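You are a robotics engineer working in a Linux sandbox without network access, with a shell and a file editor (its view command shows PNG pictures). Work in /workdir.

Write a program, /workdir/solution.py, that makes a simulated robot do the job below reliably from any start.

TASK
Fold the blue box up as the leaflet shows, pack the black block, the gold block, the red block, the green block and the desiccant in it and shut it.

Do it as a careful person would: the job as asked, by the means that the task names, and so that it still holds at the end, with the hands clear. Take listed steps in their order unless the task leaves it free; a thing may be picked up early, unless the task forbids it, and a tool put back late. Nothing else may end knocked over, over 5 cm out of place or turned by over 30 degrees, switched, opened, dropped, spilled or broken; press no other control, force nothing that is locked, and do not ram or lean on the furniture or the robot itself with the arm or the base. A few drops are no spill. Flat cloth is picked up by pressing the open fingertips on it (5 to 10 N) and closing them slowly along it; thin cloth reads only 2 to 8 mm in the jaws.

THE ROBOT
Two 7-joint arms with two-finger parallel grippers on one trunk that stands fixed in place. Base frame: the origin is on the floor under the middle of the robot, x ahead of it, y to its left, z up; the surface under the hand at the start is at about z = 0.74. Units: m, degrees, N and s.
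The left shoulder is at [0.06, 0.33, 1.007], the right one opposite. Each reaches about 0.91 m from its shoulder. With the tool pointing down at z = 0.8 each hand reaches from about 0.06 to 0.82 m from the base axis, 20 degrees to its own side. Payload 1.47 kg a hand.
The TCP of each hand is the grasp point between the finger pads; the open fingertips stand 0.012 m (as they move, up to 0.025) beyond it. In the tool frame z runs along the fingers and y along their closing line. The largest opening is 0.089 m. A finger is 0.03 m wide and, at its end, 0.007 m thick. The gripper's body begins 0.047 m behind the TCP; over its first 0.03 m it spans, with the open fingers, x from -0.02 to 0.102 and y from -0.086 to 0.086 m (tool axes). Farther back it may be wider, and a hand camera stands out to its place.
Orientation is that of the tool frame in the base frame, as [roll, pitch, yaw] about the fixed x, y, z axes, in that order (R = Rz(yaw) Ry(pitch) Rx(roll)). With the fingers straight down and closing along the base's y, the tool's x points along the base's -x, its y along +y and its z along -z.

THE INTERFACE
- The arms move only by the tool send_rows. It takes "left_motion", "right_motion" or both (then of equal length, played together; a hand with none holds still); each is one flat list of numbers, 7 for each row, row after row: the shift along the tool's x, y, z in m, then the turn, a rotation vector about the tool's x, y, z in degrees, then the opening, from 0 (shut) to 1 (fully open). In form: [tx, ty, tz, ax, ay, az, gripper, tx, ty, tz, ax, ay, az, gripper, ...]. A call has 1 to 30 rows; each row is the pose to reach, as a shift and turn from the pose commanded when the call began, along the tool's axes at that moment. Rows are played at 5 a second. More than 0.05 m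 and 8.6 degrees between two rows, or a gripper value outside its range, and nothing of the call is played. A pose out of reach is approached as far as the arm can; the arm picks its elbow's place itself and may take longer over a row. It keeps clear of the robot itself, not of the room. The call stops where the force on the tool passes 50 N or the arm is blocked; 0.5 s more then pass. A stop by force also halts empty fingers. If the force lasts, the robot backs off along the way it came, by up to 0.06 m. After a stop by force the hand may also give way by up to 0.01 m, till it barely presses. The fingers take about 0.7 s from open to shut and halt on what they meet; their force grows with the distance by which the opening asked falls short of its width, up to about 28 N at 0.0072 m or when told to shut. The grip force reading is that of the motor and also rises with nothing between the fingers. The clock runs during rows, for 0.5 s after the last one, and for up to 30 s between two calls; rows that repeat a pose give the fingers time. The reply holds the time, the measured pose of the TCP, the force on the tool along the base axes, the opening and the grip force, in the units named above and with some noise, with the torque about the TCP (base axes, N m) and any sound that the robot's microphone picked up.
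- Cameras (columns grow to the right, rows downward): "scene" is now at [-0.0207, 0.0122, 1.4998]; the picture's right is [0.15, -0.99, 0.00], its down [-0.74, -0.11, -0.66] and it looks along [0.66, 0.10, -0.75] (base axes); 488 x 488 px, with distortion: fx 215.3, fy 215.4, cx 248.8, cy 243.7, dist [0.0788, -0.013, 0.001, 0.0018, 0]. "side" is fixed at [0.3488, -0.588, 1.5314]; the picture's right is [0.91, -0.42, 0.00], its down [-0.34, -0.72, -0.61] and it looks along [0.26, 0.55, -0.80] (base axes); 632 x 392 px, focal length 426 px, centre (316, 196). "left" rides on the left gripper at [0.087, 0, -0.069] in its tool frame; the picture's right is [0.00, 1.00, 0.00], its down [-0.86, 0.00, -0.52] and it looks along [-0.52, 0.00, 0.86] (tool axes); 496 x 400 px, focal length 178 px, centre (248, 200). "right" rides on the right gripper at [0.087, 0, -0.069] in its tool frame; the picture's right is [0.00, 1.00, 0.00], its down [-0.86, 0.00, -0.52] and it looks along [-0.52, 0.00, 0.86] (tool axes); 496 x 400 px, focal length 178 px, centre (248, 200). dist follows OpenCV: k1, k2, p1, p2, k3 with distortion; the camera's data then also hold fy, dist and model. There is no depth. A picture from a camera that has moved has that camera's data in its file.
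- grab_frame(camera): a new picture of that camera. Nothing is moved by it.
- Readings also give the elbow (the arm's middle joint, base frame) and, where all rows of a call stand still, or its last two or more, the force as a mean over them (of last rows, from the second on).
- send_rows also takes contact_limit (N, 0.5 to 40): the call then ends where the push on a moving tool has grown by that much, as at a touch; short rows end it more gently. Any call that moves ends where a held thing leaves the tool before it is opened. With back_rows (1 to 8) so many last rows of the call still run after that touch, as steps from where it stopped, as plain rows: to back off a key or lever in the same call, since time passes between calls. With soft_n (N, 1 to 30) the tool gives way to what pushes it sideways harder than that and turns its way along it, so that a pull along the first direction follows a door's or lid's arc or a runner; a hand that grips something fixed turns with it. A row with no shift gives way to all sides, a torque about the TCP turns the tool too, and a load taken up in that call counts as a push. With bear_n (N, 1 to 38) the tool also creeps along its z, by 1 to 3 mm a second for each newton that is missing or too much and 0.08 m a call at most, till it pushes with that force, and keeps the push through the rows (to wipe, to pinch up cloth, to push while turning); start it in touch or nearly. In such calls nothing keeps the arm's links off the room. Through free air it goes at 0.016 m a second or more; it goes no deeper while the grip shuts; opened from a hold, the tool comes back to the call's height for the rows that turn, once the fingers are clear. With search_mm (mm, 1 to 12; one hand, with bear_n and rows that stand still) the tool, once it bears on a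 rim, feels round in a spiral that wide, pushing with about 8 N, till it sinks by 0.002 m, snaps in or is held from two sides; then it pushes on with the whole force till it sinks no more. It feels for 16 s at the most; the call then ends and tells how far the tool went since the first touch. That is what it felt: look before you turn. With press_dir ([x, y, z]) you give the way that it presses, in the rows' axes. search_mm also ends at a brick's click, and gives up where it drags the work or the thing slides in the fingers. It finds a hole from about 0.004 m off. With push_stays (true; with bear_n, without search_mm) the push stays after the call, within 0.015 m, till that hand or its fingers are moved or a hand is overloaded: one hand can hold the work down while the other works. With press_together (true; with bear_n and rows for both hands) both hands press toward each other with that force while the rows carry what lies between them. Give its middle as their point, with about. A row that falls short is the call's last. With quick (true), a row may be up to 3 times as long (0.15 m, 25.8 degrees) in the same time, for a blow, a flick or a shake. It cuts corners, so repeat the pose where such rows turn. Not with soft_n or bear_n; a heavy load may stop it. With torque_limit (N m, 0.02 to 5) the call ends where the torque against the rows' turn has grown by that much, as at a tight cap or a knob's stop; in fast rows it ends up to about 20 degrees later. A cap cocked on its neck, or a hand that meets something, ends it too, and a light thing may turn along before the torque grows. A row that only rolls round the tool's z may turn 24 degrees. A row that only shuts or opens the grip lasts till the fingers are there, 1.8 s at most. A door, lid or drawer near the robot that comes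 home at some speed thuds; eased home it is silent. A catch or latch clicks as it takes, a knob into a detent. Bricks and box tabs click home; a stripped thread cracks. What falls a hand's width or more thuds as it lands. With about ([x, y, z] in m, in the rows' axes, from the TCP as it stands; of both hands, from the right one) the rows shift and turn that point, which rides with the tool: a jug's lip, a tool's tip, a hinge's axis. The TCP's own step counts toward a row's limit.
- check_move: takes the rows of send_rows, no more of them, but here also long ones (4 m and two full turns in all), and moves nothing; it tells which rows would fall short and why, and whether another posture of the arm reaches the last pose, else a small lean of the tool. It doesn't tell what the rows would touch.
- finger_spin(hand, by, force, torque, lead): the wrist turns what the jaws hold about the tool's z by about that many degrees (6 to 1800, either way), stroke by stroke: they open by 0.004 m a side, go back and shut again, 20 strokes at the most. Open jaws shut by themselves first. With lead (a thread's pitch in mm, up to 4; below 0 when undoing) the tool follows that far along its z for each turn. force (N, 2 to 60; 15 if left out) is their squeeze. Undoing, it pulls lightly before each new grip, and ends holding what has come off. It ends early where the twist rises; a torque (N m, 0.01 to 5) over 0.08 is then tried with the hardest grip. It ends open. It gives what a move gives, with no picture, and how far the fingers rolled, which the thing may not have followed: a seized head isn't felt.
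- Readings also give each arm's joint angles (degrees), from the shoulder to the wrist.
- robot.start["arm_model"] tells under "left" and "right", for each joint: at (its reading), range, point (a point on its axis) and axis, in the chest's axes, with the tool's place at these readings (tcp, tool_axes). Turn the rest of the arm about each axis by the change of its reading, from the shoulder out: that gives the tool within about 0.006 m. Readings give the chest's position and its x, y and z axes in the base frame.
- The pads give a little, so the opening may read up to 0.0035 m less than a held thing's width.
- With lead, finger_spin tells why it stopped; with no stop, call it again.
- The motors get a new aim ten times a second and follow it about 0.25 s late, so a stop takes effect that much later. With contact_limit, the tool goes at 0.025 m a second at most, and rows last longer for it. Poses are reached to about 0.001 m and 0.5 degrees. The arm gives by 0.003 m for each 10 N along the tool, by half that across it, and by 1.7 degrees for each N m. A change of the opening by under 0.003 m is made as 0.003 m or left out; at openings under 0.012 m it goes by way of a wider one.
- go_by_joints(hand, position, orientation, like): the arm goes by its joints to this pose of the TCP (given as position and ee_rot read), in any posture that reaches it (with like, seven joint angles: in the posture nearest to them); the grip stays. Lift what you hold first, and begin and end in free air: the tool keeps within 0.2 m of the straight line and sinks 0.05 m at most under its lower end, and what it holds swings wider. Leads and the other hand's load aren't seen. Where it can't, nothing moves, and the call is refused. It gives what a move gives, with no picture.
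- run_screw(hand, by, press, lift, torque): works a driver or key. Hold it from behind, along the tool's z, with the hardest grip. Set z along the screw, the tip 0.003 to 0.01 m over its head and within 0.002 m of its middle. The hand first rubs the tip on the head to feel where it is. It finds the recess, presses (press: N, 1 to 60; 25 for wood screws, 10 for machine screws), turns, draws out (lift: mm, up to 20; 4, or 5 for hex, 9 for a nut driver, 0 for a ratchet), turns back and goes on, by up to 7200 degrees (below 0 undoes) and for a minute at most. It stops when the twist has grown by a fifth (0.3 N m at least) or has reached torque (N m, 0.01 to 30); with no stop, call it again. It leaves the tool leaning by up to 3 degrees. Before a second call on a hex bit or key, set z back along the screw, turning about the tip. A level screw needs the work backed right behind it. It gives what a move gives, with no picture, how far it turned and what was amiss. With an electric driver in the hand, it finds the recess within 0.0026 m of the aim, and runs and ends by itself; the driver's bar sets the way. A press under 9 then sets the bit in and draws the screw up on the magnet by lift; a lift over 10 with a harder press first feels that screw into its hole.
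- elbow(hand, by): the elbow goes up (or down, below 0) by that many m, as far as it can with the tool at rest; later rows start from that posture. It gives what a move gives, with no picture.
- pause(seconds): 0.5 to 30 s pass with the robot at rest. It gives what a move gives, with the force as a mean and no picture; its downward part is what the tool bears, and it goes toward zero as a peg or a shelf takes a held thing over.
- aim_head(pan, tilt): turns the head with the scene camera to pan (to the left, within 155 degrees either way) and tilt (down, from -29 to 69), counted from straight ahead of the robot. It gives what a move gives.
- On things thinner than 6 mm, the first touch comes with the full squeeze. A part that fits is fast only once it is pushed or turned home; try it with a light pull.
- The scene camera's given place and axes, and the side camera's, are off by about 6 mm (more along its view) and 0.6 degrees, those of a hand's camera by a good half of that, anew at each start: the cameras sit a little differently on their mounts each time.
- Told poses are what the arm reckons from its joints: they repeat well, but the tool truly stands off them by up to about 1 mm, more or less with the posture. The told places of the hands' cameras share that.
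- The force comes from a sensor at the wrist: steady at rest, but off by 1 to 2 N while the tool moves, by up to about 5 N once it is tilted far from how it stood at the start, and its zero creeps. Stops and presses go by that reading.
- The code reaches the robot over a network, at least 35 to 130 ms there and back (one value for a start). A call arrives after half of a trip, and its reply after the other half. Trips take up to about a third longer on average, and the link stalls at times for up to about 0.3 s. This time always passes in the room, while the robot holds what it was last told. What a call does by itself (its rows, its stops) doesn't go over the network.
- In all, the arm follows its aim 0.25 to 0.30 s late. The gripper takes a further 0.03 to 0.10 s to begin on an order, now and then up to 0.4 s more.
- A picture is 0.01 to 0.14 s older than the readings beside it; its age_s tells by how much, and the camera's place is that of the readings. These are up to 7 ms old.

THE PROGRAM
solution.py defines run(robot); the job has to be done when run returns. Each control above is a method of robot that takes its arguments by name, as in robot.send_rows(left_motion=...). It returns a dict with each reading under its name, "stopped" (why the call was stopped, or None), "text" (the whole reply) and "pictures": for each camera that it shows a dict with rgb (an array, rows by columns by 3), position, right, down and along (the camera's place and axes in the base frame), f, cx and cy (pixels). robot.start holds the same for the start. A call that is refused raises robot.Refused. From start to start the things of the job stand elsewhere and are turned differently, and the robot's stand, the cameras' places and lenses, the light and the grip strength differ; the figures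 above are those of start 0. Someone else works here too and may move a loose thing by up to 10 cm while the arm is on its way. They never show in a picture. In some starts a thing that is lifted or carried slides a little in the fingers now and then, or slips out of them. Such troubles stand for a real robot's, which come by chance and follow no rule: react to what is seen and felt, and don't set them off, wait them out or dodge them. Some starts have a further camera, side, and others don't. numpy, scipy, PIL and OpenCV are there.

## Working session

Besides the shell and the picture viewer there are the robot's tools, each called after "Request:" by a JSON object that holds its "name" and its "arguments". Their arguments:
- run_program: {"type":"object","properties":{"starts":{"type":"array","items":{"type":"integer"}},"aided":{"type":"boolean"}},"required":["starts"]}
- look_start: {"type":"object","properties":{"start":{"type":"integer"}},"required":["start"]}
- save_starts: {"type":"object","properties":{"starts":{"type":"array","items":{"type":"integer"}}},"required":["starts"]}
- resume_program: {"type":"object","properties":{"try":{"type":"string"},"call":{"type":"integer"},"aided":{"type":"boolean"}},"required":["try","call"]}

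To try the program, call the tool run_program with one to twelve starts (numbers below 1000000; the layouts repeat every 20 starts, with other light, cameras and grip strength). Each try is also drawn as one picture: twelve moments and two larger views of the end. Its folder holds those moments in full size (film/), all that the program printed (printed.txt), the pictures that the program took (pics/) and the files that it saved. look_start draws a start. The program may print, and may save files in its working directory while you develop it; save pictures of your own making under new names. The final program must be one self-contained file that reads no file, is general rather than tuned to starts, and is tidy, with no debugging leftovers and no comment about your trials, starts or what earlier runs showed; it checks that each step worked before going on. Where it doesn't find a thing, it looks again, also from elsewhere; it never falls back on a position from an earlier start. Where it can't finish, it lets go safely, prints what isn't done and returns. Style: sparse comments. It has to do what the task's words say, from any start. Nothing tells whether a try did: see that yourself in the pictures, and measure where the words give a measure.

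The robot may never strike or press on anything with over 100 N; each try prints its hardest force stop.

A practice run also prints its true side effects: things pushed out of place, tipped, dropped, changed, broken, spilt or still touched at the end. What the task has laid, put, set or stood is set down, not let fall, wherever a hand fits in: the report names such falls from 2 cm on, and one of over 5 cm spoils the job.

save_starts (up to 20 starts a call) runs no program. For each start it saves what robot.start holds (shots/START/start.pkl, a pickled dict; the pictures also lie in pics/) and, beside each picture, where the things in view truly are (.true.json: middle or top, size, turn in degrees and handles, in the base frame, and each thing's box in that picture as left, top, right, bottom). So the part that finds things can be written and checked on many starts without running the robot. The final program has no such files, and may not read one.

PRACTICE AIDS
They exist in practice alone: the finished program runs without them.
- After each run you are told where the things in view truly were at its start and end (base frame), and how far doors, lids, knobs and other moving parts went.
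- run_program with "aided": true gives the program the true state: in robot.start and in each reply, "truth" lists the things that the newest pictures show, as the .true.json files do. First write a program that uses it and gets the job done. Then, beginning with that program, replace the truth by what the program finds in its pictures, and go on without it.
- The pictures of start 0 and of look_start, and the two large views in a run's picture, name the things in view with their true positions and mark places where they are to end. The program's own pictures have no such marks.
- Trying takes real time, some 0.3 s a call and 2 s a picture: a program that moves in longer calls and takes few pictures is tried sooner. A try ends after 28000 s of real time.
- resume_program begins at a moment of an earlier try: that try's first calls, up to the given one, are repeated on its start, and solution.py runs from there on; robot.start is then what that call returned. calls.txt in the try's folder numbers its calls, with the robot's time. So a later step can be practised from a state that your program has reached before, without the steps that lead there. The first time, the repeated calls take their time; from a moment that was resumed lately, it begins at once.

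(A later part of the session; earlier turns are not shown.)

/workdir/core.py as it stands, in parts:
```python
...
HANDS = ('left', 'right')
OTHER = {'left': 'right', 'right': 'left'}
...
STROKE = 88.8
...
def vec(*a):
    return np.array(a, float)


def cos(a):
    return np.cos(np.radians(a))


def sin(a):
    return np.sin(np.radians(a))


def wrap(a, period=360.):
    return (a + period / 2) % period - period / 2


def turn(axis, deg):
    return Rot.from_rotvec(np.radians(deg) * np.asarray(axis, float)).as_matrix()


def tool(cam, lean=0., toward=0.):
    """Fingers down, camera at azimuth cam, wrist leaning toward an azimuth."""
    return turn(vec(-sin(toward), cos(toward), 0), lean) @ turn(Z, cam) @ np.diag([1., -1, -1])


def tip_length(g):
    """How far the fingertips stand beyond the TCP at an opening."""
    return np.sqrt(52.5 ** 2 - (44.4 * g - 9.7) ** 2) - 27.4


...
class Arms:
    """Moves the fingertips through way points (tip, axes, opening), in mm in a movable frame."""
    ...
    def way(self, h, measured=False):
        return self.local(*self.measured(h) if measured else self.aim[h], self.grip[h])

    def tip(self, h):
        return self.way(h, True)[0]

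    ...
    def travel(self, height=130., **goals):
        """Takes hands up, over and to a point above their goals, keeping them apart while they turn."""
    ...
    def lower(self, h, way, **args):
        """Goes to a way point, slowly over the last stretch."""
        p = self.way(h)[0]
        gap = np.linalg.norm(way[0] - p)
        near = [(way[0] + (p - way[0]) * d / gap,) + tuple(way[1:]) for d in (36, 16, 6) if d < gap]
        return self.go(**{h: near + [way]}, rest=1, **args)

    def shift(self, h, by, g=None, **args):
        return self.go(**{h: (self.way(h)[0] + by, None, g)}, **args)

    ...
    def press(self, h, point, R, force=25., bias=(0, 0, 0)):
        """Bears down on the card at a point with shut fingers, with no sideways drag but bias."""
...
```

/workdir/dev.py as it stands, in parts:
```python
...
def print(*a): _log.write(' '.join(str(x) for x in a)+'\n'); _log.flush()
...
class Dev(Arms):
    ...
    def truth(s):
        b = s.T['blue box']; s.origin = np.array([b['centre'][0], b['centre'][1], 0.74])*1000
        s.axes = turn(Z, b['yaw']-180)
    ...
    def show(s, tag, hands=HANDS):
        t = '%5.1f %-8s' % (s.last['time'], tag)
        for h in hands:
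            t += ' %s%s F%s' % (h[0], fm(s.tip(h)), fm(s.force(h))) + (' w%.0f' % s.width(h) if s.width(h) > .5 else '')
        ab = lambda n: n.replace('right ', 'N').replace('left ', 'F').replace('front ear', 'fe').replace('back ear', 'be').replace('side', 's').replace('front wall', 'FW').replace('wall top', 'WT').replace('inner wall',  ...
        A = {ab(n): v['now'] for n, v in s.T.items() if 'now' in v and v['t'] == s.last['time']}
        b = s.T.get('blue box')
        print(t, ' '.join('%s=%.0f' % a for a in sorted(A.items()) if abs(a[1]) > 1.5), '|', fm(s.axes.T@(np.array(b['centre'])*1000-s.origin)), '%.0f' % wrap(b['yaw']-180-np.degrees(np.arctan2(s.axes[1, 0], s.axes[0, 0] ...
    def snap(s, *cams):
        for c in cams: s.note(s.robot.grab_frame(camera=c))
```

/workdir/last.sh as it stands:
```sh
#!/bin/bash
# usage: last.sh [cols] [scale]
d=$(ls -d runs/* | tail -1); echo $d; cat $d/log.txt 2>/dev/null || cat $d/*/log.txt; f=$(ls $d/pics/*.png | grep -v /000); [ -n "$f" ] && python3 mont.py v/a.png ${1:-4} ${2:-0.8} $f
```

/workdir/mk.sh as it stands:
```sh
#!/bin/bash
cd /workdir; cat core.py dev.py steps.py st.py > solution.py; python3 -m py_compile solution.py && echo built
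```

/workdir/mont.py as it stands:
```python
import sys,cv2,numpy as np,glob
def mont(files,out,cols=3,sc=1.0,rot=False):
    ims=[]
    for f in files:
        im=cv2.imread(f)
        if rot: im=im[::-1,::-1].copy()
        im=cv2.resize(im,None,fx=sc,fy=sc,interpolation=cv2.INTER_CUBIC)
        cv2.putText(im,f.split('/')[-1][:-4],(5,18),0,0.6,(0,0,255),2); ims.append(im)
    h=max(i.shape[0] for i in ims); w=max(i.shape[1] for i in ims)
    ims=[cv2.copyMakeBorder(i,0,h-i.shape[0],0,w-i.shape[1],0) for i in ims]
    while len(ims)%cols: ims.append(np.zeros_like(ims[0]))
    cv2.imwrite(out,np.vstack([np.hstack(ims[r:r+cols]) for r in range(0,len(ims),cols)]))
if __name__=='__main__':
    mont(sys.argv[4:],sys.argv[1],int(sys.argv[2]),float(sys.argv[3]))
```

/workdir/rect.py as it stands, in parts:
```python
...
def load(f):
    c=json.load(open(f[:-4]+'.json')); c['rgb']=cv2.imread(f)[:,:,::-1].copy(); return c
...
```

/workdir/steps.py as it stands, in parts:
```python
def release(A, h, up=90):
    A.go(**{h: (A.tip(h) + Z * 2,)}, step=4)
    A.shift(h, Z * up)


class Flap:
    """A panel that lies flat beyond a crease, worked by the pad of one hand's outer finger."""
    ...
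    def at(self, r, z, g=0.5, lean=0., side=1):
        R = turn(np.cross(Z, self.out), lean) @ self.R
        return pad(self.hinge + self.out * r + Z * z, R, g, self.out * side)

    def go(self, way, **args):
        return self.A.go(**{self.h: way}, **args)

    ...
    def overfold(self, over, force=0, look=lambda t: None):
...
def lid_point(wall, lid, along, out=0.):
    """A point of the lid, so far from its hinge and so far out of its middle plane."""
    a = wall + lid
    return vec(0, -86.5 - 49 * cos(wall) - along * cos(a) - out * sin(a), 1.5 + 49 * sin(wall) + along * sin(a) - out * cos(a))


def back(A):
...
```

View /workdir/v/a.png

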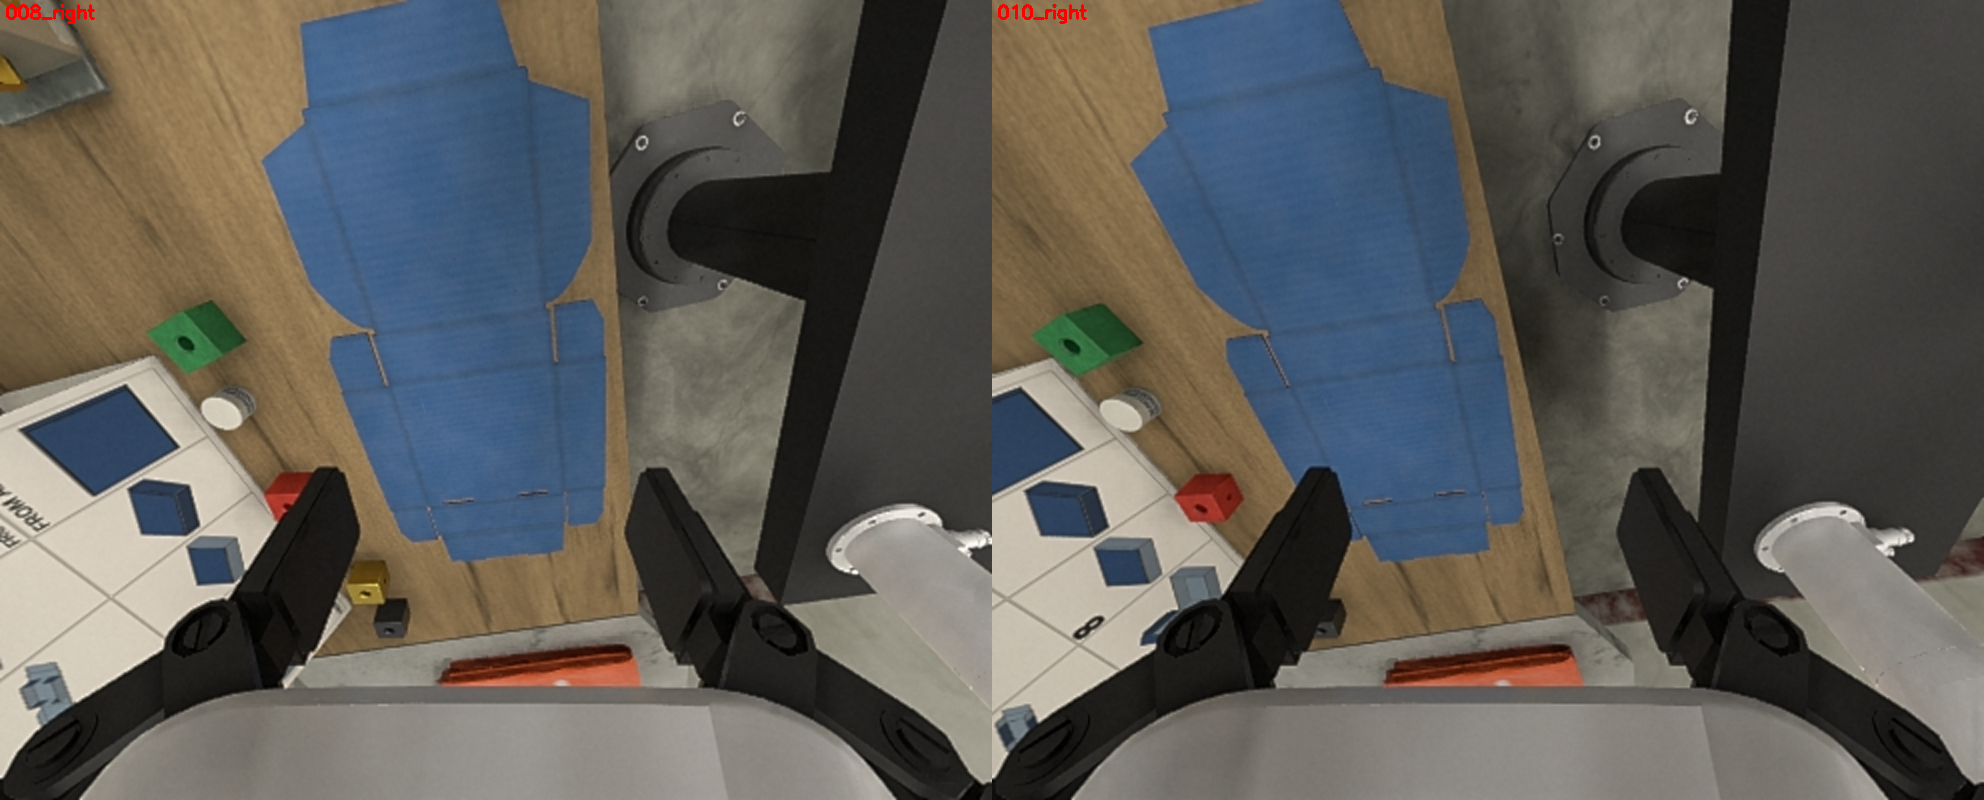

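```bash
cd /workdir; cat > st.py <<'E'
def run(robot):
    A = Dev(robot); A.snap('side', 'scene'); A.truth(); A.show('start')
    A.go(left=((-60, 250, 250), tool(180), 1), right=((0, -100, 250), tool(180), 1))
    for v in (110, 20):
        A.go(right=((235, v, 75), tool(180, 35, 180), 1)); A.snap('right')
E
./mk.sh
```

```text
built
```

Request:
{"name": "run_program", "arguments": {"starts": [12], "aided": true}}

```text
start 12: the program ran to its end; ended at 7 s after 7 calls; force stops 0; side effects: none; picture: runs/042_start12/film.png
truly, at the start (base frame, m): blue box middle [0.525, 0.058, 0.741], turned 175.0 degrees; black block middle [0.732, 0.325, 0.758], turned 167.0 degrees; blue box inside top [0.525, 0.057, 0.743], turned 175.0 degrees; gold block middle [0.73, 0.235, 0.758], turned -101.0 degrees; red block middle [0.747, 0.068, 0.758], turned -102.0 degrees; green block middle [0.732, -0.123, 0.758], turned 12.0 degrees; desiccant middle [0.752, -0.053, 0.754], turned -65.0 degrees; blue box right lid wing middle [0.41, -0.153, 0.741], turned to 0.0 degrees (shut 90.0, open 0.0); blue box lid middle [0.506, -0.158, 0.741], turned to 0.0 degrees (shut 90.0, open 0.0); blue box right back ear middle [0.409, -0.043, 0.741], turned to 0.0 degrees (shut 90.0, open 0.0); blue box back wall middle [0.515, -0.053, 0.741], turned to -0.0 degrees (shut 90.0, open 0.0); blue box lid flap middle [0.497, -0.259, 0.741], turned to 0.0 degrees (shut 90.0, open 0.0); blue box left lid wing middle [0.601, -0.17, 0.741], turned to 0.0 degrees (shut 90.0, open 0.0); blue box right front ear middle [0.429, 0.18, 0.741], turned to -0.0 degrees (shut 90.0, open 0.0); blue box left back ear middle [0.621, -0.061, 0.741], turned to 0.0 degrees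 (shut 90.0, open 0.0); blue box right side middle [0.419, 0.068, 0.741], turned to 0.0 degrees (shut 90.0, open 0.0)
truly, at the end (base frame, m): blue box middle [0.525, 0.058, 0.741], turned 175.0 degrees; black block middle [0.732, 0.325, 0.758], turned 167.0 degrees; blue box inside top [0.525, 0.057, 0.743], turned 175.0 degrees; gold block middle [0.73, 0.235, 0.758], turned -101.0 degrees; red block middle [0.747, 0.068, 0.758], turned -102.0 degrees; green block middle [0.732, -0.123, 0.758], turned 12.0 degrees; desiccant middle [0.752, -0.053, 0.754], turned -65.0 degrees; blue box left side middle [0.63, 0.049, 0.741], turned to 0.0 degrees (shut 90.0, open 0.0); box leaflet middle [0.891, 0.096, 0.873], turned -90.0 degrees; blue box left back ear middle [0.621, -0.061, 0.741], turned to 0.0 degrees (shut 90.0, open 0.0); blue box left front ear middle [0.64, 0.161, 0.741], turned to -0.0 degrees (shut 90.0, open 0.0); blue box back wall middle [0.515, -0.053, 0.741], turned to -0.0 degrees (shut 90.0, open 0.0); blue box front wall middle [0.535, 0.169, 0.741], turned to -0.0 degrees (shut 90.0, open 0.0); blue box left lid wing middle [0.601, -0.17, 0.741], turned to 0.0 degrees (shut 90.0, open 0.0); blue box wall top middle [0.537, 0.197, 0.741], turned to -0.0 degrees (shut 90.0, open 0.0); blue box inner wall middle [0.539, 0.224, 0.741], turned to 0.0 degrees (shut 90.0, open 0.0)
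truly, parts that move: blue box right lid wing turns from 90 (shut) to 0 (open) degrees: 0 at the start, 0 to 0 on the way, 0 at the end; blue box lid turns from 90 (shut) to 0 (open) degrees: 0 at the start, 0 to 0 on the way, 0 at the end; blue box right back ear turns from 90 (shut) to 0 (open) degrees: 0 at the start, 0 to 0 on the way, 0 at the end; blue box back wall turns from 90 (shut) to 0 (open) degrees: -0 at the start, -0 to -0 on the way, -0 at the end; blue box lid flap turns from 90 (shut) to 0 (open) degrees: 0 at the start, 0 to 0 on the way, 0 at the end; blue box left lid wing turns from 90 (shut) to 0 (open) degrees: 0 at the start, 0 to 0 on the way, 0 at the end; blue box right front ear turns from 90 (shut) to 0 (open) degrees: -0 at the start, -0 to -0 on the way, -0 at the end; blue box left back ear turns from 90 (shut) to 0 (open) degrees: 0 at the start, 0 to 0 on the way, 0 at the end
```

```bash
cd /workdir; d=$(ls -d runs/* | tail -1); cat $d/log.txt; python3 mont.py v/a.png 2 2.0 $(ls $d/pics/*right.png | grep -v /000 | tail -2)
```

```text
  0.0 start    l[-132 153 276] F[0.0 0.0 0.0] w89 r[-61 -176 224] F[0.0 0.0 0.0] w89  | [0.0 0.0 1.0] 0  
   !! 5.0 ['right hand out of reach, approached as far as the arm can: row 10 (row 10: the arm is stretched; short by 0.008 m and 1.0 degrees)']
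```

View /workdir/v/a.png

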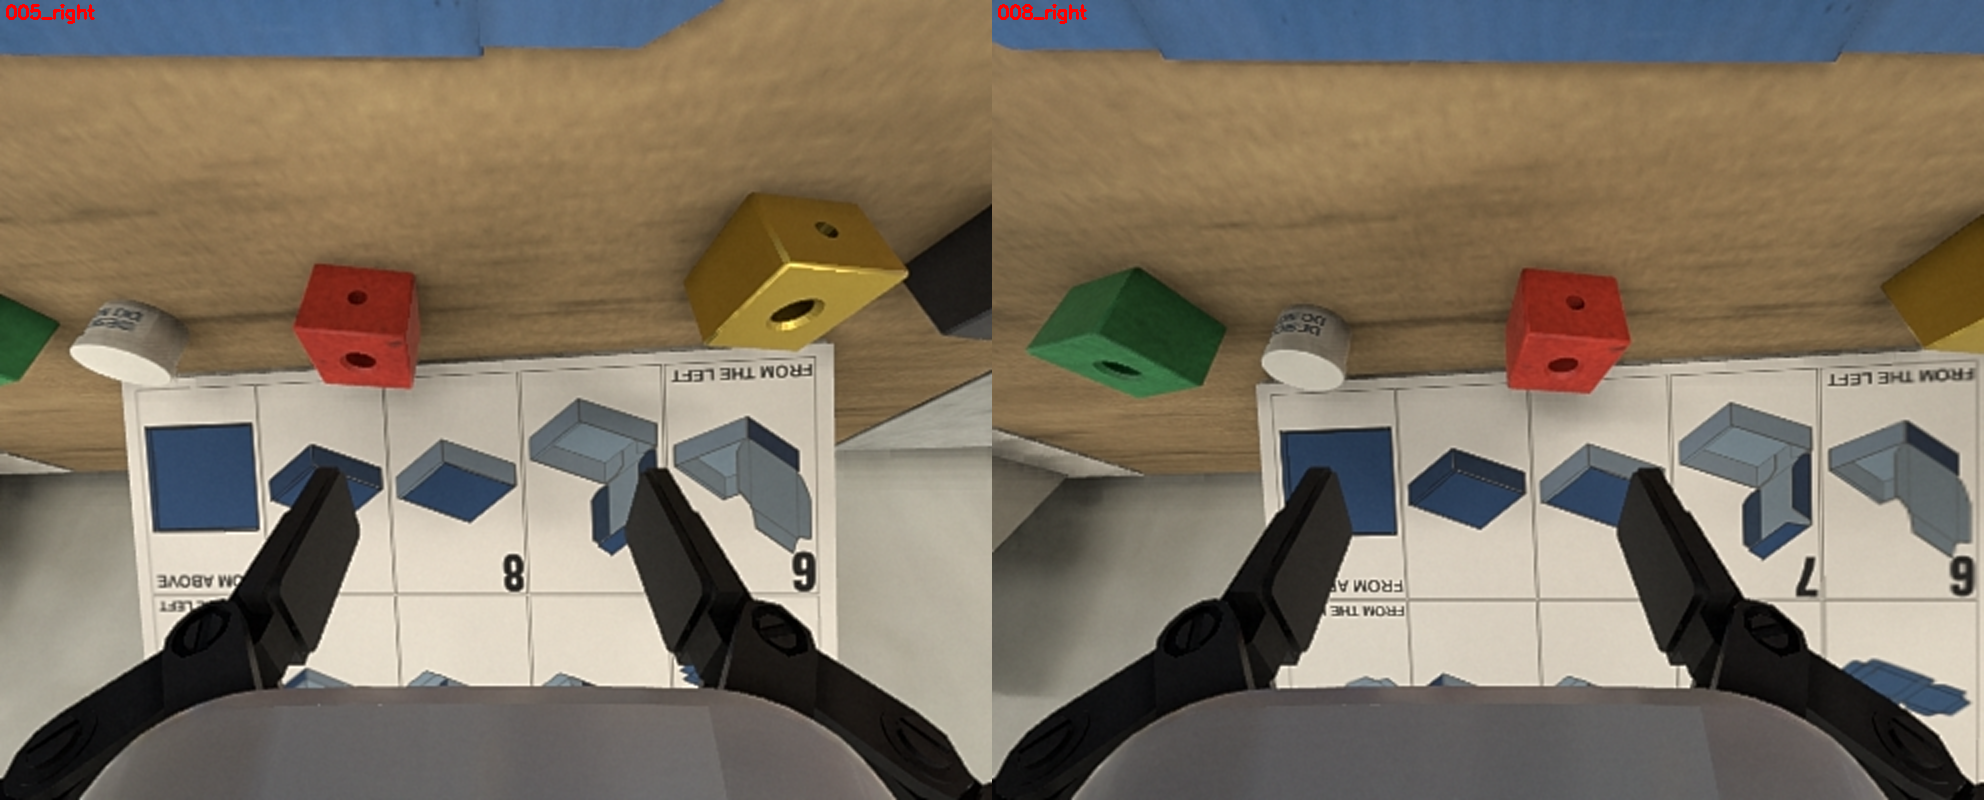

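```bash
cd /workdir; cat > st.py <<'E'
def again(A, hand, R, spot, Rh, hinge, out, length, over, force=0):
    holder = OTHER[hand]
    hinge = vec(*hinge, 0)
    F = Flap(A, hand, hinge, out, length, R)
    A.travel(**{holder: (vec(*spot, 0), Rh, 0), hand: F.at(12, 0, .35)})
    A.press(holder, (*spot, 3), Rh, 30, bias=out * 3); A.show('press'); A.truth()
    A.lower(hand, F.at(12, 33, .35))
    F.overfold(over, force, lambda t: A.show(t, [hand])); A.shift(hand, Z * 70)
    release(A, holder); A.show('done'); A.truth()

def run(robot):
    A = Dev(robot); A.grip['left'] = 0; A.snap('side', 'scene'); A.truth(); A.show('start')
    again(A, 'right', tool(90, 8, 180), (30, -205), tool(0, 30, 80), (-77.5, -230), -X, 41, 175, 8)
    again(A, 'right', tool(-90, 8, 0), (-40, -195), tool(-90, 28, 135), (77.5, -230), X, 41, 175, 8)
    back(A); A.snap('side'); A.show('mid')
    A.shift('right', vec(0, -40, 30)); release(A, 'left', 80); A.snap('side', 'left'); A.show('end')
E
./mk.sh
```

```text
built
```

Request:
{"name": "resume_program", "arguments": {"try": "038_start12", "call": 269, "aided": true}}

```text
start 12: the program ran to its end; ended at 572 s after 75 calls; force stops 0; side effects: none; picture: runs/043_start12/film.png
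truly, at the start (base frame, m): blue box middle [0.525, 0.058, 0.741], turned 175.0 degrees; black block middle [0.732, 0.325, 0.758], turned 167.0 degrees; blue box inside top [0.525, 0.057, 0.743], turned 175.0 degrees; gold block middle [0.73, 0.235, 0.758], turned -101.0 degrees; red block middle [0.747, 0.068, 0.758], turned -102.0 degrees; green block middle [0.732, -0.123, 0.758], turned 12.0 degrees; desiccant middle [0.752, -0.053, 0.754], turned -65.0 degrees; blue box right lid wing middle [0.41, -0.153, 0.741], turned to 0.0 degrees (shut 90.0, open 0.0); blue box lid middle [0.506, -0.158, 0.741], turned to 0.0 degrees (shut 90.0, open 0.0); blue box right back ear middle [0.409, -0.043, 0.741], turned to 0.0 degrees (shut 90.0, open 0.0); blue box back wall middle [0.515, -0.053, 0.741], turned to -0.0 degrees (shut 90.0, open 0.0); blue box lid flap middle [0.497, -0.259, 0.741], turned to 0.0 degrees (shut 90.0, open 0.0); blue box left lid wing middle [0.601, -0.17, 0.741], turned to 0.0 degrees (shut 90.0, open 0.0); blue box right front ear middle [0.429, 0.18, 0.741], turned to -0.0 degrees (shut 90.0, open 0.0); blue box left back ear middle [0.621, -0.061, 0.741], turned to 0.0 degrees (shut 90.0, open 0.0); blue box right side middle [0.419, 0.068, 0.741], turned to 0.0 degrees (shut 90.0, open 0.0)
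truly, at the end (base frame, m): blue box middle [0.533, 0.056, 0.741], turned 173.0 degrees; black block middle [0.732, 0.325, 0.758], turned 167.0 degrees; blue box inside top [0.533, 0.054, 0.743], turned 173.0 degrees; gold block middle [0.73, 0.235, 0.758], turned -101.0 degrees; red block middle [0.747, 0.068, 0.758], turned -102.0 degrees; green block middle [0.732, -0.123, 0.758], turned 12.0 degrees; desiccant middle [0.752, -0.053, 0.754], turned -65.0 degrees; blue box lid flap middle [0.507, -0.164, 0.903], turned to 96.1 degrees (shut 90.0, open 0.0); blue box wall top middle [0.543, 0.139, 0.79], turned to 93.7 degrees (shut 90.0, open 0.0); blue box right side middle [0.452, 0.066, 0.766], turned to 89.6 degrees (shut 90.0, open 0.0); blue box inner wall middle [0.543, 0.135, 0.766], turned to 85.4 degrees (shut 90.0, open 0.0); blue box front wall middle [0.544, 0.142, 0.766], turned to 89.4 degrees (shut 90.0, open 0.0); blue box right front ear middle [0.491, 0.145, 0.766], turned to 89.6 degrees (shut 90.0, open 0.0); blue box left side middle [0.614, 0.046, 0.766], turned to 89.6 degrees (shut 90.0, open 0.0); blue box left front ear middle [0.595, 0.132, 0.766], turned to 89.6 degrees (shut 90.0, open 0.0); blue box right back ear middle [0.47, -0.02, 0.766], turned to 91.7 degrees (shut 90.0, open 0.0)
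truly, parts that move: blue box right lid wing turns from 90 (shut) to 0 (open) degrees: 0 at the start, 0 to 172 on the way, 102 at the end; blue box lid turns from 90 (shut) to 0 (open) degrees: 0 at the start, -1.5 to 18.1 on the way, 5.4 at the end; blue box right back ear turns from 90 (shut) to 0 (open) degrees: 0 at the start, 0 to 91.7 on the way, 91.7 at the end; blue box back wall turns from 90 (shut) to 0 (open) degrees: -0 at the start, -0.2 to 90.6 on the way, 40.7 at the end; blue box lid flap turns from 90 (shut) to 0 (open) degrees: 0 at the start, 0 to 100.4 on the way, 96.1 at the end; blue box left lid wing turns from 90 (shut) to 0 (open) degrees: 0 at the start, 0 to 172 on the way, 102.1 at the end; blue box right front ear turns from 90 (shut) to 0 (open) degrees: -0 at the start, -0 to 89.6 on the way, 89.6 at the end; blue box left back ear turns from 90 (shut) to 0 (open) degrees: 0 at the start, 0 to 92.5 on the way, 92.4 at the end
```

```bash
cd /workdir; ./last.sh 4 0.7; d=$(ls -d runs/* | tail -1); tail -5 $d/calls.txt
```

```text
runs/043_start12
444.0 start    l[0.0 -179 96] F[-0.2 -0.1 0.0] r[1.0 -290 103] F[0.1 -0.3 -0.2] w32 Fbe=92 Fw=82 Nbe=92 Nw=88 flap=100 | [0.0 0.0 2.0] 0  
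459.2 press    l[25 -203 4.9] F[-7.0 7.3 32] r[-75 -230 130] F[-0.2 0.5 0.4] w32 Fbe=92 Fs=90 Fw=82 Nbe=92 Ns=90 Nw=88 flap=100 | [-4.3 2.5 2.0] 0  
461.0 85       r[-74 -229 35] F[-0.1 0.1 0.3] w32 Fbe=92 Fs=90 Fw=82 Nbe=92 Ns=90 Nw=88 flap=100 | [0.0 0.0 2.0] 0  
463.6 over     r[-30 -229 11.1] F[-0.9 -0.3 4.4] w32 Fbe=92 Fs=90 Fw=82 Nbe=92 Nw=172 flap=100 | [0.0 0.0 2.0] 0  
464.6 more     r[-30 -229 10.1] F[-7.0 -2.3 15.3] w32 Fbe=92 Fs=90 Fw=82 Nbe=92 Nw=172 flap=100 | [1.0 0.1 2.0] 0  
471.2 back     r[-72 -229 33] F[-0.1 -0.0 0.3] w32 Fbe=92 Fs=90 Fw=82 Nbe=92 Ns=90 Nw=102 flap=100 | [1.0 0.1 2.0] 0  
476.5 done     l[30 -206 96] F[0.0 0.0 0.1] r[-70 -229 102] F[-0.2 -0.2 0.5] w32 Fbe=92 Fs=90 Fw=82 Nbe=92 Ns=90 Nw=102 flap=100 | [1.0 0.1 2.0] 0  
493.4 press    l[-38 -196 9.1] F[-4.2 1.5 29] r[74 -229 130] F[0.0 0.0 -0.2] w32 Fbe=92 Fw=82 Nbe=92 Ns=90 Nw=103 flap=100 | [0.1 -1.0 2.0] 0  
495.2 85       r[73 -231 35] F[0.0 -0.1 0.3] w32 Fbe=92 Fw=82 Nbe=92 Ns=90 Nw=103 flap=100 | [0.0 0.0 2.0] 0  
497.8 over     r[31 -230 11.3] F[0.5 -0.3 4.4] w32 Fbe=92 Fw=170 Nbe=92 Ns=90 Nw=103 flap=100 | [0.0 0.0 2.0] 0  
498.8 more     r[31 -230 9.7] F[2.1 -0.9 6.8] w32 Fbe=92 Fw=172 Nbe=92 Ns=90 Nw=103 flap=100 | [0.0 0.0 2.0] 0  
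499.8 more     r[32 -230 9.4] F[2.8 -0.3 7.9] w32 Fbe=92 Fw=172 Nbe=92 Ns=90 Nw=103 flap=100 | [0.0 0.0 2.0] 0  
506.4 back     r[72 -231 33] F[0.0 -0.1 -0.1] w32 Fbe=92 Fw=102 Nbe=92 Ns=90 Nw=103 flap=100 | [0.0 0.0 2.0] 0  
511.4 done     l[-38 -195 101] F[-0.2 0.1 -0.6] r[72 -231 102] F[-0.0 0.1 -0.2] w32 Fbe=92 Fw=102 Nbe=92 Ns=90 Nw=102 flap=100 | [0.0 0.0 2.0] 0  
530.3 grip [-1.1 -296 19.9] [-2.5 -1.0 2.2] w2.7 - -0 97 102 102 92 -
531.5 a15 [-1.1 -284 73] [-1.0 1.0 -1.2] w2.7 - 7 95 102 102 92 -
532.7 a30 [-1.1 -259 122] [-0.0 2.5 -2.8] w3.3 - 11 94 102 102 92 -
533.9 a45 [-0.6 -222 163] [-1.6 2.0 -3.5] w3.3 - 11 94 102 102 92 -
538.7 back [-0.1 -275 95] [2.7 0.0 -0.2] w3.3 - 2 96 102 102 92 -
540.5 open [-0.8 -275 94] [-0.3 -0.0 -0.1] w36.0 - -2 96 102 - 92 92
541.5 free [-1.0 -277 143] [0.3 -0.2 -0.2] w36.0 10 -2 96 - - 92 92
550.0 r20 [-0.9 -285 49] [0.2 0.3 -0.3] w0.0 - 2 96 102 - 92 92
551.5 r30 [-0.9 -270 83] [0.2 -0.1 -0.5] w0.0 - 5 96 102 - 92 92
552.9 r40 [-1.1 -249 113] [0.4 -0.3 -0.4] w0.0 - 8 96 102 - 92 92
554.3 r50 [-0.7 -224 139] [0.3 -0.1 -1.0] w0.0 42 10 96 - - 92 92
555.7 r60 [-0.6 -193 161] [0.7 -0.4 -1.1] w0.0 53 11 96 - - 92 92
557.1 r70 [-0.9 -160 177] [-0.1 -0.7 0.1] w0.0 64 11 96 - - 92 92
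558.5 r80 [-0.2 -124 187] [1.0 -0.6 -0.2] w0.0 75 10 96 - - 92 92
560.0 r90 [-0.9 -87 189] [0.4 -0.1 -0.2] w0.0 86 10 96 102 - 92 -
561.4 r100 [-1.1 -50 187] [0.3 -0.7 -0.2] w0.0 91 18 96 102 - 92 -
567.8 rest [-0.5 -236 126] [-0.0 0.2 0.1] w0.0 41 5 96 - - 92 92
567.8 mid      l[-10.1 -0.4 4.2] F[-0.9 0.5 22] r[-0.5 -236 126] F[-0.0 0.2 0.1] BW=41 Fbe=92 Fs=90 IW=85 Nbe=92 Ns=90 WT=94 flap=96 lid=5 | [0.0 0.0 1.0] 0  
571.8 end      l[-11.3 -0.0 86] F[-0.1 0.3 -0.2] r[-0.4 -277 157] F[0.0 0.0 -0.4] BW=41 FW=89 Fbe=92 Ffe=90 Fs=90 IW=85 Nbe=92 Ns=90 WT=94 flap=96 lid=5 | [0.0 0.0 1.0] 0  
340 568.9 s send_rows
341 570.6 s send_rows
342 571.8 s send_rows
343 571.9 s grab_frame
344 572.0 s grab_frame
```

```bash
cd /workdir; cat lay.py; python3 lay.py; cat kin.py
```

```text
import json,glob,pickle,numpy as np
for s in range(20):
    T={}
    for f in glob.glob(f'shots/{s}/pics/*.true.json'):
        for t in json.load(open(f))['things']: T[t['name']]=t
    b=T['blue box']; a=np.radians(b['yaw']-180); R=np.array([[np.cos(a),np.sin(a)],[-np.sin(a),np.cos(a)]])
    o=np.array(b['centre'][:2]); out='%2d box %4.0f %4.0f yaw %3.0f |'%(s,*(o*1000),b['yaw']-180 if b['yaw']>0 else b['yaw']+180)
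    for n in ('black block','gold block','red block','green block','desiccant'):
        if n in T:
            p=np.array(T[n]['centre'][:2]); l=R@(p-o)*1000; out+=' %s(%3.0f,%4.0f;%3.0f,%4.0f)'%(n[:2],*(p*1000),*l)
    print(out, [n for n in T if 'box' not in n and 'block' not in n and n!='desiccant'])
st=pickle.load(open('shots/0/start.pkl','rb'))
print(st.keys()); print(json.dumps(st['arm_model'],default=lambda a:np.round(a,4).tolist()))
 0 box  521  -17 yaw -33 | bl(739, 100;119, 217) go(771, 278; 49, 384) re(743,  29;161, 159) gr(738, -87;220,  59) de(691,-180;231, -44) []
 1 box  372  158 yaw  -2 | bl(627, 390;247, 241) go(587,  58;218, -92) re(538, 341;160, 189) gr(584, -19;218,-169) de(578, -96;215,-247) ['folded orange shirt']
 2 box  479 -141 yaw  -1 | bl(626,  98;143, 242) go(653,  12;171, 156) re(689, -64;209,  81) gr(659,-206;181, -62) de(738,-330;262,-184) []
 3 box  410   49 yaw -23 | bl(599, 310; 72, 314) go(586, 229; 92, 234) re(638,-222;316,-160) gr(593, -60;211, -29) de(583,   4;177,  26) []
 4 box  564  -11 yaw -13 | bl(782, 258;152, 311) go(787, 107;191, 165) re(795,  27;217,  89) gr(787, -62;229,   0) de(786,-203;260,-137) ['green air line', 'green air plug']
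 5 box  476  200 yaw -14 | bl(640,  52;195,-104) go(628, 136;163, -25) re(659, 326;147, 167) gr(644, -15;215,-168) de(615,-115;211,-272) ['blue air plug', 'green air line', 'green air plug']
 6 box  506  -86 yaw  -4 | bl(696, 237;167, 335) go(676, 106;156, 203) re(690, -49;181,  50) gr(673,-130;170, -32) de(663,-277;170,-180) ['folded orange shirt']
 7 box  430   -3 yaw -21 | bl(580, 226; 58, 268) go(632,  47;171, 119) re(635, 152;136, 218) gr(645, -73;226,  12) de(599,-242;243,-163) []
 8 box  415   79 yaw  -4 | bl(720, 317;288, 259) go(627, 192;204, 128) re(629, -72;224,-136) gr(634,  87;218,  23) de(578,-148;178,-215) []
 9 box  576  147 yaw -10 | bl(795, 248;198, 137) go(733, 114;160,  -5) re(762,-262;254,-370) gr(721,  15;166,-105) de(741,-127;210,-241) ['green air plug', 'green air line']
10 box  460   15 yaw -11 | bl(695, 240;188, 266) go(617, 202;118, 214) re(639,-275;231,-251) gr(642, -90;199, -68) de(627,  78;152,  94) []
11 box  411  -61 yaw -24 | bl(625, 131;117, 262) go(636,   9;177, 155) re(627,-303;296,-133) gr(637,-115;228,  43) de(596,-231;238, -80) []
12 box  525   58 yaw  -5 | bl(732, 325;183, 284) go(730, 235;189, 194) re(747,  68;220,  29) gr(732,-123;222,-162) de(752, -53;236, -91) []
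13 box  434  -59 yaw  16 | bl(633, 175;256, 170) go(629,  89;228,  89) re(636, -21;205, -19) gr(633,-107;178,-101) de(642,-295;135,-284) ['green air plug']
14 box  507   53 yaw -14 | bl(773, 323;193, 326) go(696, 101;172,  92) re(708,  22;203,  19) gr(708,-211;259,-208) de(668, -81;189, -91) []
15 box  582   46 yaw  -8 | bl(802, 330;178, 312) go(803, 139;206, 123) re(771,   8;192, -11) gr(770, -65;202, -84) de(722,-139;164,-164) []
16 box  417   90 yaw -10 | bl(786, 303;326, 274) go(619, 245;172, 188) re(644, 173;209, 121) gr(628, -26;228, -78) de(558,-171;184,-233) []
17 box  594   75 yaw -16 | bl(801, 211;161, 188) go(792, 107;182,  85) re(793,   9;209,  -9) gr(789, -62;225, -78) de(779,-177;247,-191) []
18 box  497   -4 yaw  12 | bl(670, 124;196,  89) go(695,  24;199, -14) re(700, -67;185,-104) gr(693,-258;139,-289) de(703,-139;173,-175) []
19 box  526   65 yaw -12 | bl(716, 178;162, 150) go(713,-179;234,-200) re(789, 192;231, 179) gr(740, -52;234, -70) de(632,-298;179,-333) ['folded orange shirt']
dict_keys(['stopped', 'text', 'time', 'left_position', 'left_ee_rot', 'left_ft_force', 'left_moment', 'left_width', 'left_gripper_force', 'left_joint angles', 'left_elbow', 'right_position', 'right_ee_rot', 'right_ft_force', 'right_moment', 'right_width', 'right_gripper_force', 'right_joint angles', 'right_elbow', 'chest position', 'chest axes', 'head pan, tilt', 'pictures', 'arm_model'])
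{"left": {"at": [123.13, -38.45, -91.3, 102.26, -39.16, 79.62, -140.17], "range": [[-175.0, 175.0], [-116.0, 118.0], [-175.0, 175.0], [-3.0, 181.0], [-175.0, 175.0], [-95.0, 178.0], [-175.0, 175.0]], "point": [[0.06, 0.33, 0.0], [0.06, 0.33, 0.0], [0.1596, 0.4826, 0.2294], [0.2041, 0.4547, 0.2287], [0.5025, 0.2696, 0.2261], [0.5025, 0.2696, 0.2261], [0.5608, 0.2209, 0.1291]], "axis": [[0.0, 0.0, -1.0], [0.8374, -0.5466, 0.0], [-0.3399, -0.5208, -0.7831], [0.4089, 0.668, -0.6217], [-0.7554, 0.63, 0.1801], [0.6404, 0.7681, -0.0007], [0.0004, 0.0006, 1.0]], "slides": [false, false, false, false, false, false, false], "tcp": [0.5608, 0.2208, -0.0207], "tool_axes": [[-1.0, -0.0002, 0.0004], [-0.0002, 1.0, -0.0006], [-0.0004, -0.0006, -1.0]]}, "right": {"at": [81.24, -28.48, -49.04, 123.13, -21.74, 77.26, -139.14], "range": [[-175.0, 175.0], [-116.0, 118.0], [-175.0, 175.0], [-3.0, 181.0], [-175.0, 175.0], [-95.0, 178.0], [-175.0, 175.0]], "point": [[0.06, -0.33, 0.0], [0.06, -0.33, 0.0], [0.0387, -0.4681, 0.2575], [0.0825, -0.4442, 0.2739], [0.366, -0.237, 0.2694], [0.366, -0.237, 0.2694], [0.4237, -0.1873, 0.1725]], "axis": [[0.0, 0.0, 1.0], [-0.9883, 0.1523, 0.0], [-0.0726, -0.4713, 0.879], [-0.5468, 0.7558, 0.3602], [0.7382, 0.6382, -0.2186], [-0.6542, 0.7563, -0.0014], [0.0024, 0.0002, -1.0]], "slides": [false, false, false, false, false, false, false], "tcp": [0.424, -0.1872, 0.0227], "tool_axes": [[-1.0, 0.0, -0.0024], [0.0, 1.0, 0.0002], [0.0024, 0.0002, -1.0]]}}
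import pickle,numpy as np,glob,sys
from scipy.spatial.transform import Rotation as Rot
M=pickle.load(open('shots/0/start.pkl','rb'))['arm_model']
def fk(h,q):
    m=M[h]; R=np.eye(3); t=np.zeros(3); P=[];Ax=[]
    for i in range(7):
        p=R@np.array(m['point'][i])+t; a=R@np.array(m['axis'][i]); a/=np.linalg.norm(a); P.append(p);Ax.append(a)
        Q=Rot.from_rotvec(a*np.radians(q[i]-m['at'][i])).as_matrix(); R=Q@R; t=Q@(t-p)+p
    o=np.array([0,0,1.007])
    return np.array(P)+o,np.array(Ax),R@np.array(m['tcp'])+t+o,R@np.array(m['tool_axes']).T
def rec(d):
    f=open(d+'/rec.pkl','rb');o=[]
    try:
        while 1:o.append(pickle.load(f))
    except EOFError: return o
if __name__=='__main__':
    d=sorted(glob.glob('runs/*'))[-1]
    t0,t1=map(float,sys.argv[1:3])
    for o in rec(d):
        if t0<=o['time']<=t1:
            print(o['time'],*[h[0]+str(np.round(o[h+'_joint angles']).astype(int)) + str(np.round(1000*np.array(o[h+'_position'])).astype(int)) for h in sys.argv[3:]], (o['stopped'] or '')[:30])
```

```bash
cd /workdir; python3 - <<'E'
import json,glob,numpy as np
for s in range(20):
    T={}
    for f in glob.glob(f'shots/{s}/pics/*.true.json'):
        for t in json.load(open(f))['things']: T[t['name']]=t
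    L=T.get('box leaflet'); b=T['blue box']
    it=[T[n] for n in ('black block','gold block','red block','green block','desiccant')]
    print(s, L and (L['centre'],L['yaw'],L['size']), L and '%.0f'%(1000*(L['centre'][0]-b['centre'][0])), L and [round(1000*(L['centre'][0]-t['centre'][0])) for t in it], [int(t['yaw'])%90 for t in it[:4]], len(glob.glob(f'shots/{s}/pics/*.png')))
print(T['black block'],T['desiccant'])
E
```

```text
0 None None None [84, 59, 11, 58] 4
1 None None None [11, 11, 52, 3] 4
2 None None None [16, 16, 4, 65] 4
3 None None None [36, 49, 49, 1] 4
4 None None None [59, 72, 15, 80] 4
5 None None None [68, 85, 67, 0] 4
6 None None None [26, 5, 4, 65] 4
7 None None None [16, 4, 50, 61] 4
8 None None None [26, 83, 13, 10] 4
9 None None None [21, 26, 83, 81] 4
10 None None None [6, 54, 46, 26] 4
11 None None None [14, 14, 80, 21] 4
12 None None None [77, 79, 78, 12] 4
13 None None None [1, 14, 20, 71] 4
14 None None None [32, 5, 89, 80] 4
15 None None None [58, 83, 82, 67] 4
16 None None None [54, 72, 17, 28] 4
17 None None None [19, 68, 72, 17] 4
18 None None None [13, 53, 13, 73] 4
19 None None None [32, 1, 79, 72] 4
{'name': 'black block', 'centre': [0.716, 0.178, 0.758], 'size': [0.042, 0.042, 0.036], 'yaw': -58.0, 'tilt': 0, 'foot_top_z': [0.74, 0.776], 'box': [96, 250, 123, 271]} {'name': 'desiccant', 'centre': [0.632, -0.298, 0.754], 'size': [0.036, 0.036, 0.028], 'yaw': 92.0, 'tilt': 0, 'foot_top_z': [0.74, 0.768]}
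```

```bash
cd /workdir; cat > pack.py <<'E'

ITEMS = ('black block', 'gold block', 'red block', 'green block', 'desiccant')
SLOTS = dict(zip(ITEMS, ((40, 31), (40, -38), (-5, 31), (-5, -38), (-46, -3.5))))
SIZES = dict(zip(ITEMS, [(42, 36)] * 4 + [(36, 28)]))


def hand_points(width):
    """Points on the outline of a hand, in the tool's axes from its tip."""
    s = np.arange(0, 80, 5.)
    out = width / 2 + np.interp(s, (0, 18, 22, 40, 46, 52, 61), (6.7, 6.7, 12.5, 13, 20, 30, 38))
    points = [(x, side * y, -d) for d, y in zip(s, out) for side in (-1, 1) for x in (-15, -5, 5, 15)]
    points += [(x, side * width / 2, 0) for side in (-1, 1) for x in (-15, 0, 15)]
    for d in np.arange(60, 260, 12.):
        a, b = np.interp(d, (60, 90, 160), (22, 24, 48)), np.interp(d, (60, 90, 110), (45, 58, 48))
        points += [(a * np.clip(1.2 * cos(t), -1, 1), b * sin(t), -d) for t in range(0, 360, 30)]
    points += [(x, y, -d) for x in (72, 87, 102) for y in (-16, 0, 16) for d in (70, 85, 102)]
    points += [(x, 0, -d) for x, d in ((65, 105), (55, 120), (45, 135))]
    return np.array(points, float)


def gap(points, solids):
    """Least distance from points to boxes (middle, axes, half sizes); below zero inside."""
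    least = np.inf
    for middle, axes, half in solids:
        d = np.abs((points - middle) @ axes) - half
        least = min(least, (np.linalg.norm(np.maximum(d, 0), axis=1) + np.minimum(d.max(1), 0)).min())
    return least


def item_solids(name, place, yaw, floor=0.):
    width, height = SIZES[name]
    middle = vec(*place[:2], floor + height / 2)
    if name == 'desiccant':
        return [(middle, turn(Z, a), vec(17.5, 9, height / 2)) for a in (0, 45, 90, 135)]
    return [(middle, turn(Z, yaw), vec(width, width, height) / 2)]


def box_solids(wall=45., lid=5.):
    I = np.eye(3)
    solids = [(vec(s * 81.5, 0, 25), I, vec(2, 86, 25)) for s in (-1, 1)]
    solids += [(vec(0, 83, 25), I, vec(83, 5, 26)), (vec(0, -83, 25), I, vec(83, 3, 25))]
    return solids + [(lid_point(wall, lid, 85, -20), turn(X, -wall - lid), vec(82, 85, 24))]


def stretch(A, h, way):
    """How far the arm is from being stretched out at a way point."""
    R = A.axes @ way[1]
    chest = np.array(A.last['chest axes'])
    shoulder = 1000 * (np.array(A.last['chest position']) + chest.T @ A.robot.start['arm_model'][h]['point'][0])
    q = A.origin + A.axes @ way[0] - R[:, 2] * (247 + tip_length(way[2])) - shoulder
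    axial = q @ R[:, 2]
    return 640 - np.hypot(np.linalg.norm(q - axial * R[:, 2]) - 76, axial)


def plan_carry(A, name, place, yaw, solids):
    """Ways to take a thing to its slot, the safest first."""
    width, height = SIZES[name]
    slot, plans = vec(*SLOTS[name], 3), []
    loose = hand_points(width + 8)
    for cam in np.arange(-120, 121, 20) if name == 'desiccant' else wrap(yaw + np.arange(4) * 90):
        if abs(cam) > 125:
            continue
        for lean in range(-5, 41, 5):
            at = lambda p, c, up=0.: (vec(p[0], p[1], p[2] + height / 2 - 1 + 4 * sin(lean) + up) + 10 * sin(lean) * vec(cos(c), sin(c), 0), tool(c, lean, c + 180))
            start = vec(*place[:2], 0)
            entry = slot - X * (3 if name == 'desiccant' else 7)
            via = vec(max(place[0], 170), slot[1], 0) if place[1] < -50 else (start + entry) / 2
            path = [at(start, cam, 75), at((start + via) / 2, cam * 0.7, 75), at(via, cam * 0.4, 75), at(entry, 0, 72), at(entry, 0, 30), at(entry, 0), at(slot, 0)]
            room = min(gap(np.vstack([loose @ R.T + p for p, R in path]), solids), 6)
            for margin in (26, 18, 12):
                points = hand_points(width + margin)
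                clear = min(gap(np.vstack([points @ R.T + p for p, R in (at(start, cam, up) for up in (0, 20, 45, 75))]), solids), 8)
                for h in HANDS:
                    reach = min(stretch(A, h, (*w, 0.5)) for w in path + [at(start, cam)])
                    score = min(room, clear + margin / 4 - 3, clear + 1, reach / 2) + 0.1 * (clear + room + margin / 3 + min(reach, 60) / 6 - abs(cam) / 30 - abs(lean - 20) / 5)
                    plans.append(dict(score=score, hand=h, grasp=at(start, cam), path=path, opening=(width + margin) / STROKE,
                                      note=(cam, lean, margin, room, clear, reach)))
    return sorted(plans, key=lambda p: -p['score'])
E
cat > t_plan.py <<'E'
import json,glob,pickle,time
exec(open('core.py').read()); exec(open('steps.py').read()); exec(open('pack.py').read())
class Rb: pass
for s in range(20):
    T={}
    for f in glob.glob(f'shots/{s}/pics/*.true.json'):
        for t in json.load(open(f))['things']: T[t['name']]=t
    rb=Rb(); rb.start=pickle.load(open(f'shots/{s}/start.pkl','rb')); A=Arms(rb)
    b=T['blue box']; A.origin=vec(*b['centre'][:2],.74)*1000; A.axes=turn(Z,b['yaw']-180)
    P={n:(A.axes.T@(vec(*T[n]['centre'])*1000-A.origin),T[n]['yaw']-b['yaw']+180,0) for n in ITEMS}
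    out='%2d'%s; t=time.time()
    for n in ITEMS:
        p,yaw,_=P.pop(n)
        sol=box_solids()+[x for k,v in P.items() for x in item_solids(k,*v)]
        pl=plan_carry(A,n,p,yaw,sol)[0]
        out+=' | %s %4.0f %2.0f %2.0f: %2.0f %2.0f %3.0f'%(pl['hand'][0],*pl['note'])
        P[n]=(SLOTS[n],0,3)
    print(out,'%.0fs'%(time.time()-t))
E
python3 t_plan.py
```

```text
 0 | l   27 20 26:  6  5  78 | l    2  5 26: -0  8  16 | l   44 25 26:  6  8  51 | r    1  5 26: -0  8   3 | r    0  0 26:  5  8  60 2s
 1 | l   13 20 26:  6  8 226 | l   13  0 26:  0  8 114 | l  -36 20 26:  6  8 295 | l    5  0 26:  0  8  78 | l    0  0 26:  5  8  38 2s
 2 | l   17 20 26:  6  8 140 | l   17  0 26:  0  8  28 | r    5 20 26:  6  8 110 | r  -24  0 26:  0  8  90 | r    0  5 26:  4  8  27 2s
 3 | l  -31 20 26:  6  8 220 | l  -18  0 26:  0  8 170 | r  -18 25 26:  6  8  59 | r  -66  0 26:  0  8 110 | l    0  0 26:  5  8  92 2s
 4 | l  -18 20 26:  6  8  63 | l   -5 15 26: -3  8  17 | r   28 30 26:  4  8  15 | r    3 15 26: -3  8  -7 | r   40 25 26:  2  8  15 2s
 5 | l  -98 20 26:  6  8  66 | l    9  0 26:  0  8 107 | l   -9 20 26:  6  8 191 | l   14  0 26:  0  8  30 | l    0  5 26:  4  8  19 2s
 6 | l   30 20 26:  6  8 138 | l    9  0 26:  0  8  49 | r    8 20 26:  6  8 103 | r  -21  0 26:  0  8  64 | r    0  0 26:  5  8  53 2s
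 7 | l   37 20 26:  6  8 255 | l   25  0 26:  0  8  69 | l  -19 20 26:  6  8 188 | r   -8  0 26:  0  8  69 | r    0  0 26:  5  8  67 2s
 8 | l   30 20 26:  6  8 127 | l   -3  0 26:  0  8 124 | l   17 20 26:  6  8  70 | l   14  0 26:  0  8  84 | r    0  0 26:  5  8  47 2s
 9 | l   31 25 26:  6  8  65 | l   36  0 26:  0  8   2 | r   93 40 26:  0  8 -35 | l    1  5 26: -0  8  -1 | l  -40 30 26:  0  3   9 2s
10 | l   17 20 26:  6  8 153 | l  -25  0 26:  0  8 135 | r   57 20 26:  6  8  80 | r   37  0 26:  0  8  61 | l    0  0 26:  5  8  88 2s
11 | l   38 20 26:  6  8 182 | l   38  0 26:  0  8  49 | r   14 20 26:  6  8 124 | r  -45  0 26:  0  8  92 | r    0  0 26:  5  8 116 2s
12 | l   -8 20 26:  6  8 123 | l   -6  0 26:  0  8  32 | l   -7 20 26:  6  8  62 | r  107 10 26: -2  8  -4 | l  -20 20 26:  2  8   7 2s
13 | l  -15 20 26:  6  8 200 | l   -2  0 26:  0  8  90 | l    4 20 26:  6  8  88 | r  -35  0 26:  0  8  84 | r    0  0 26:  5  8  85 2s
14 | l   46 20 26:  6  8  70 | l   19  0 26:  0  8  32 | l   13 20 26:  6  8  72 | r    4 10 26: -2  8   2 | r    0  5 26:  4  8  14 2s
15 | l  -24 25 26:  6  8  58 | l    1 15 26: -3  8   9 | l    0 25 18:  6  7  32 | r   75 15 26: -3  8  -3 | r   80 20 26:  2  8  25 2s
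16 | l  -26 20 26:  6  8  56 | l   -8  0 26:  0  8 141 | l   27 20 26:  6  8 178 | r   38  0 26:  0  8  39 | r    0  0 26:  5  8  48 2s
17 | l   35 25 26:  6  8  54 | l   -6 15 26: -3  8  12 | l   -2 25 12:  6  8  17 | r   33 20 26: -4  8 -11 | r   80 40 26: -1  8  25 2s
18 | l    1 20 26:  6  8 139 | l   41  0 26:  0  8   4 | r    1 20 26:  6  8  64 | r  -29  0 26:  0  8  17 | r    0  5 26:  4  8  26 2s
19 | l   44 20 26:  6  8  97 | r  103 10 26: -2  8   2 | l    1 20 26:  6  8  56 | r   84 10 26: -2  8   2 | r    0 10 26:  3  8  12 2s
```

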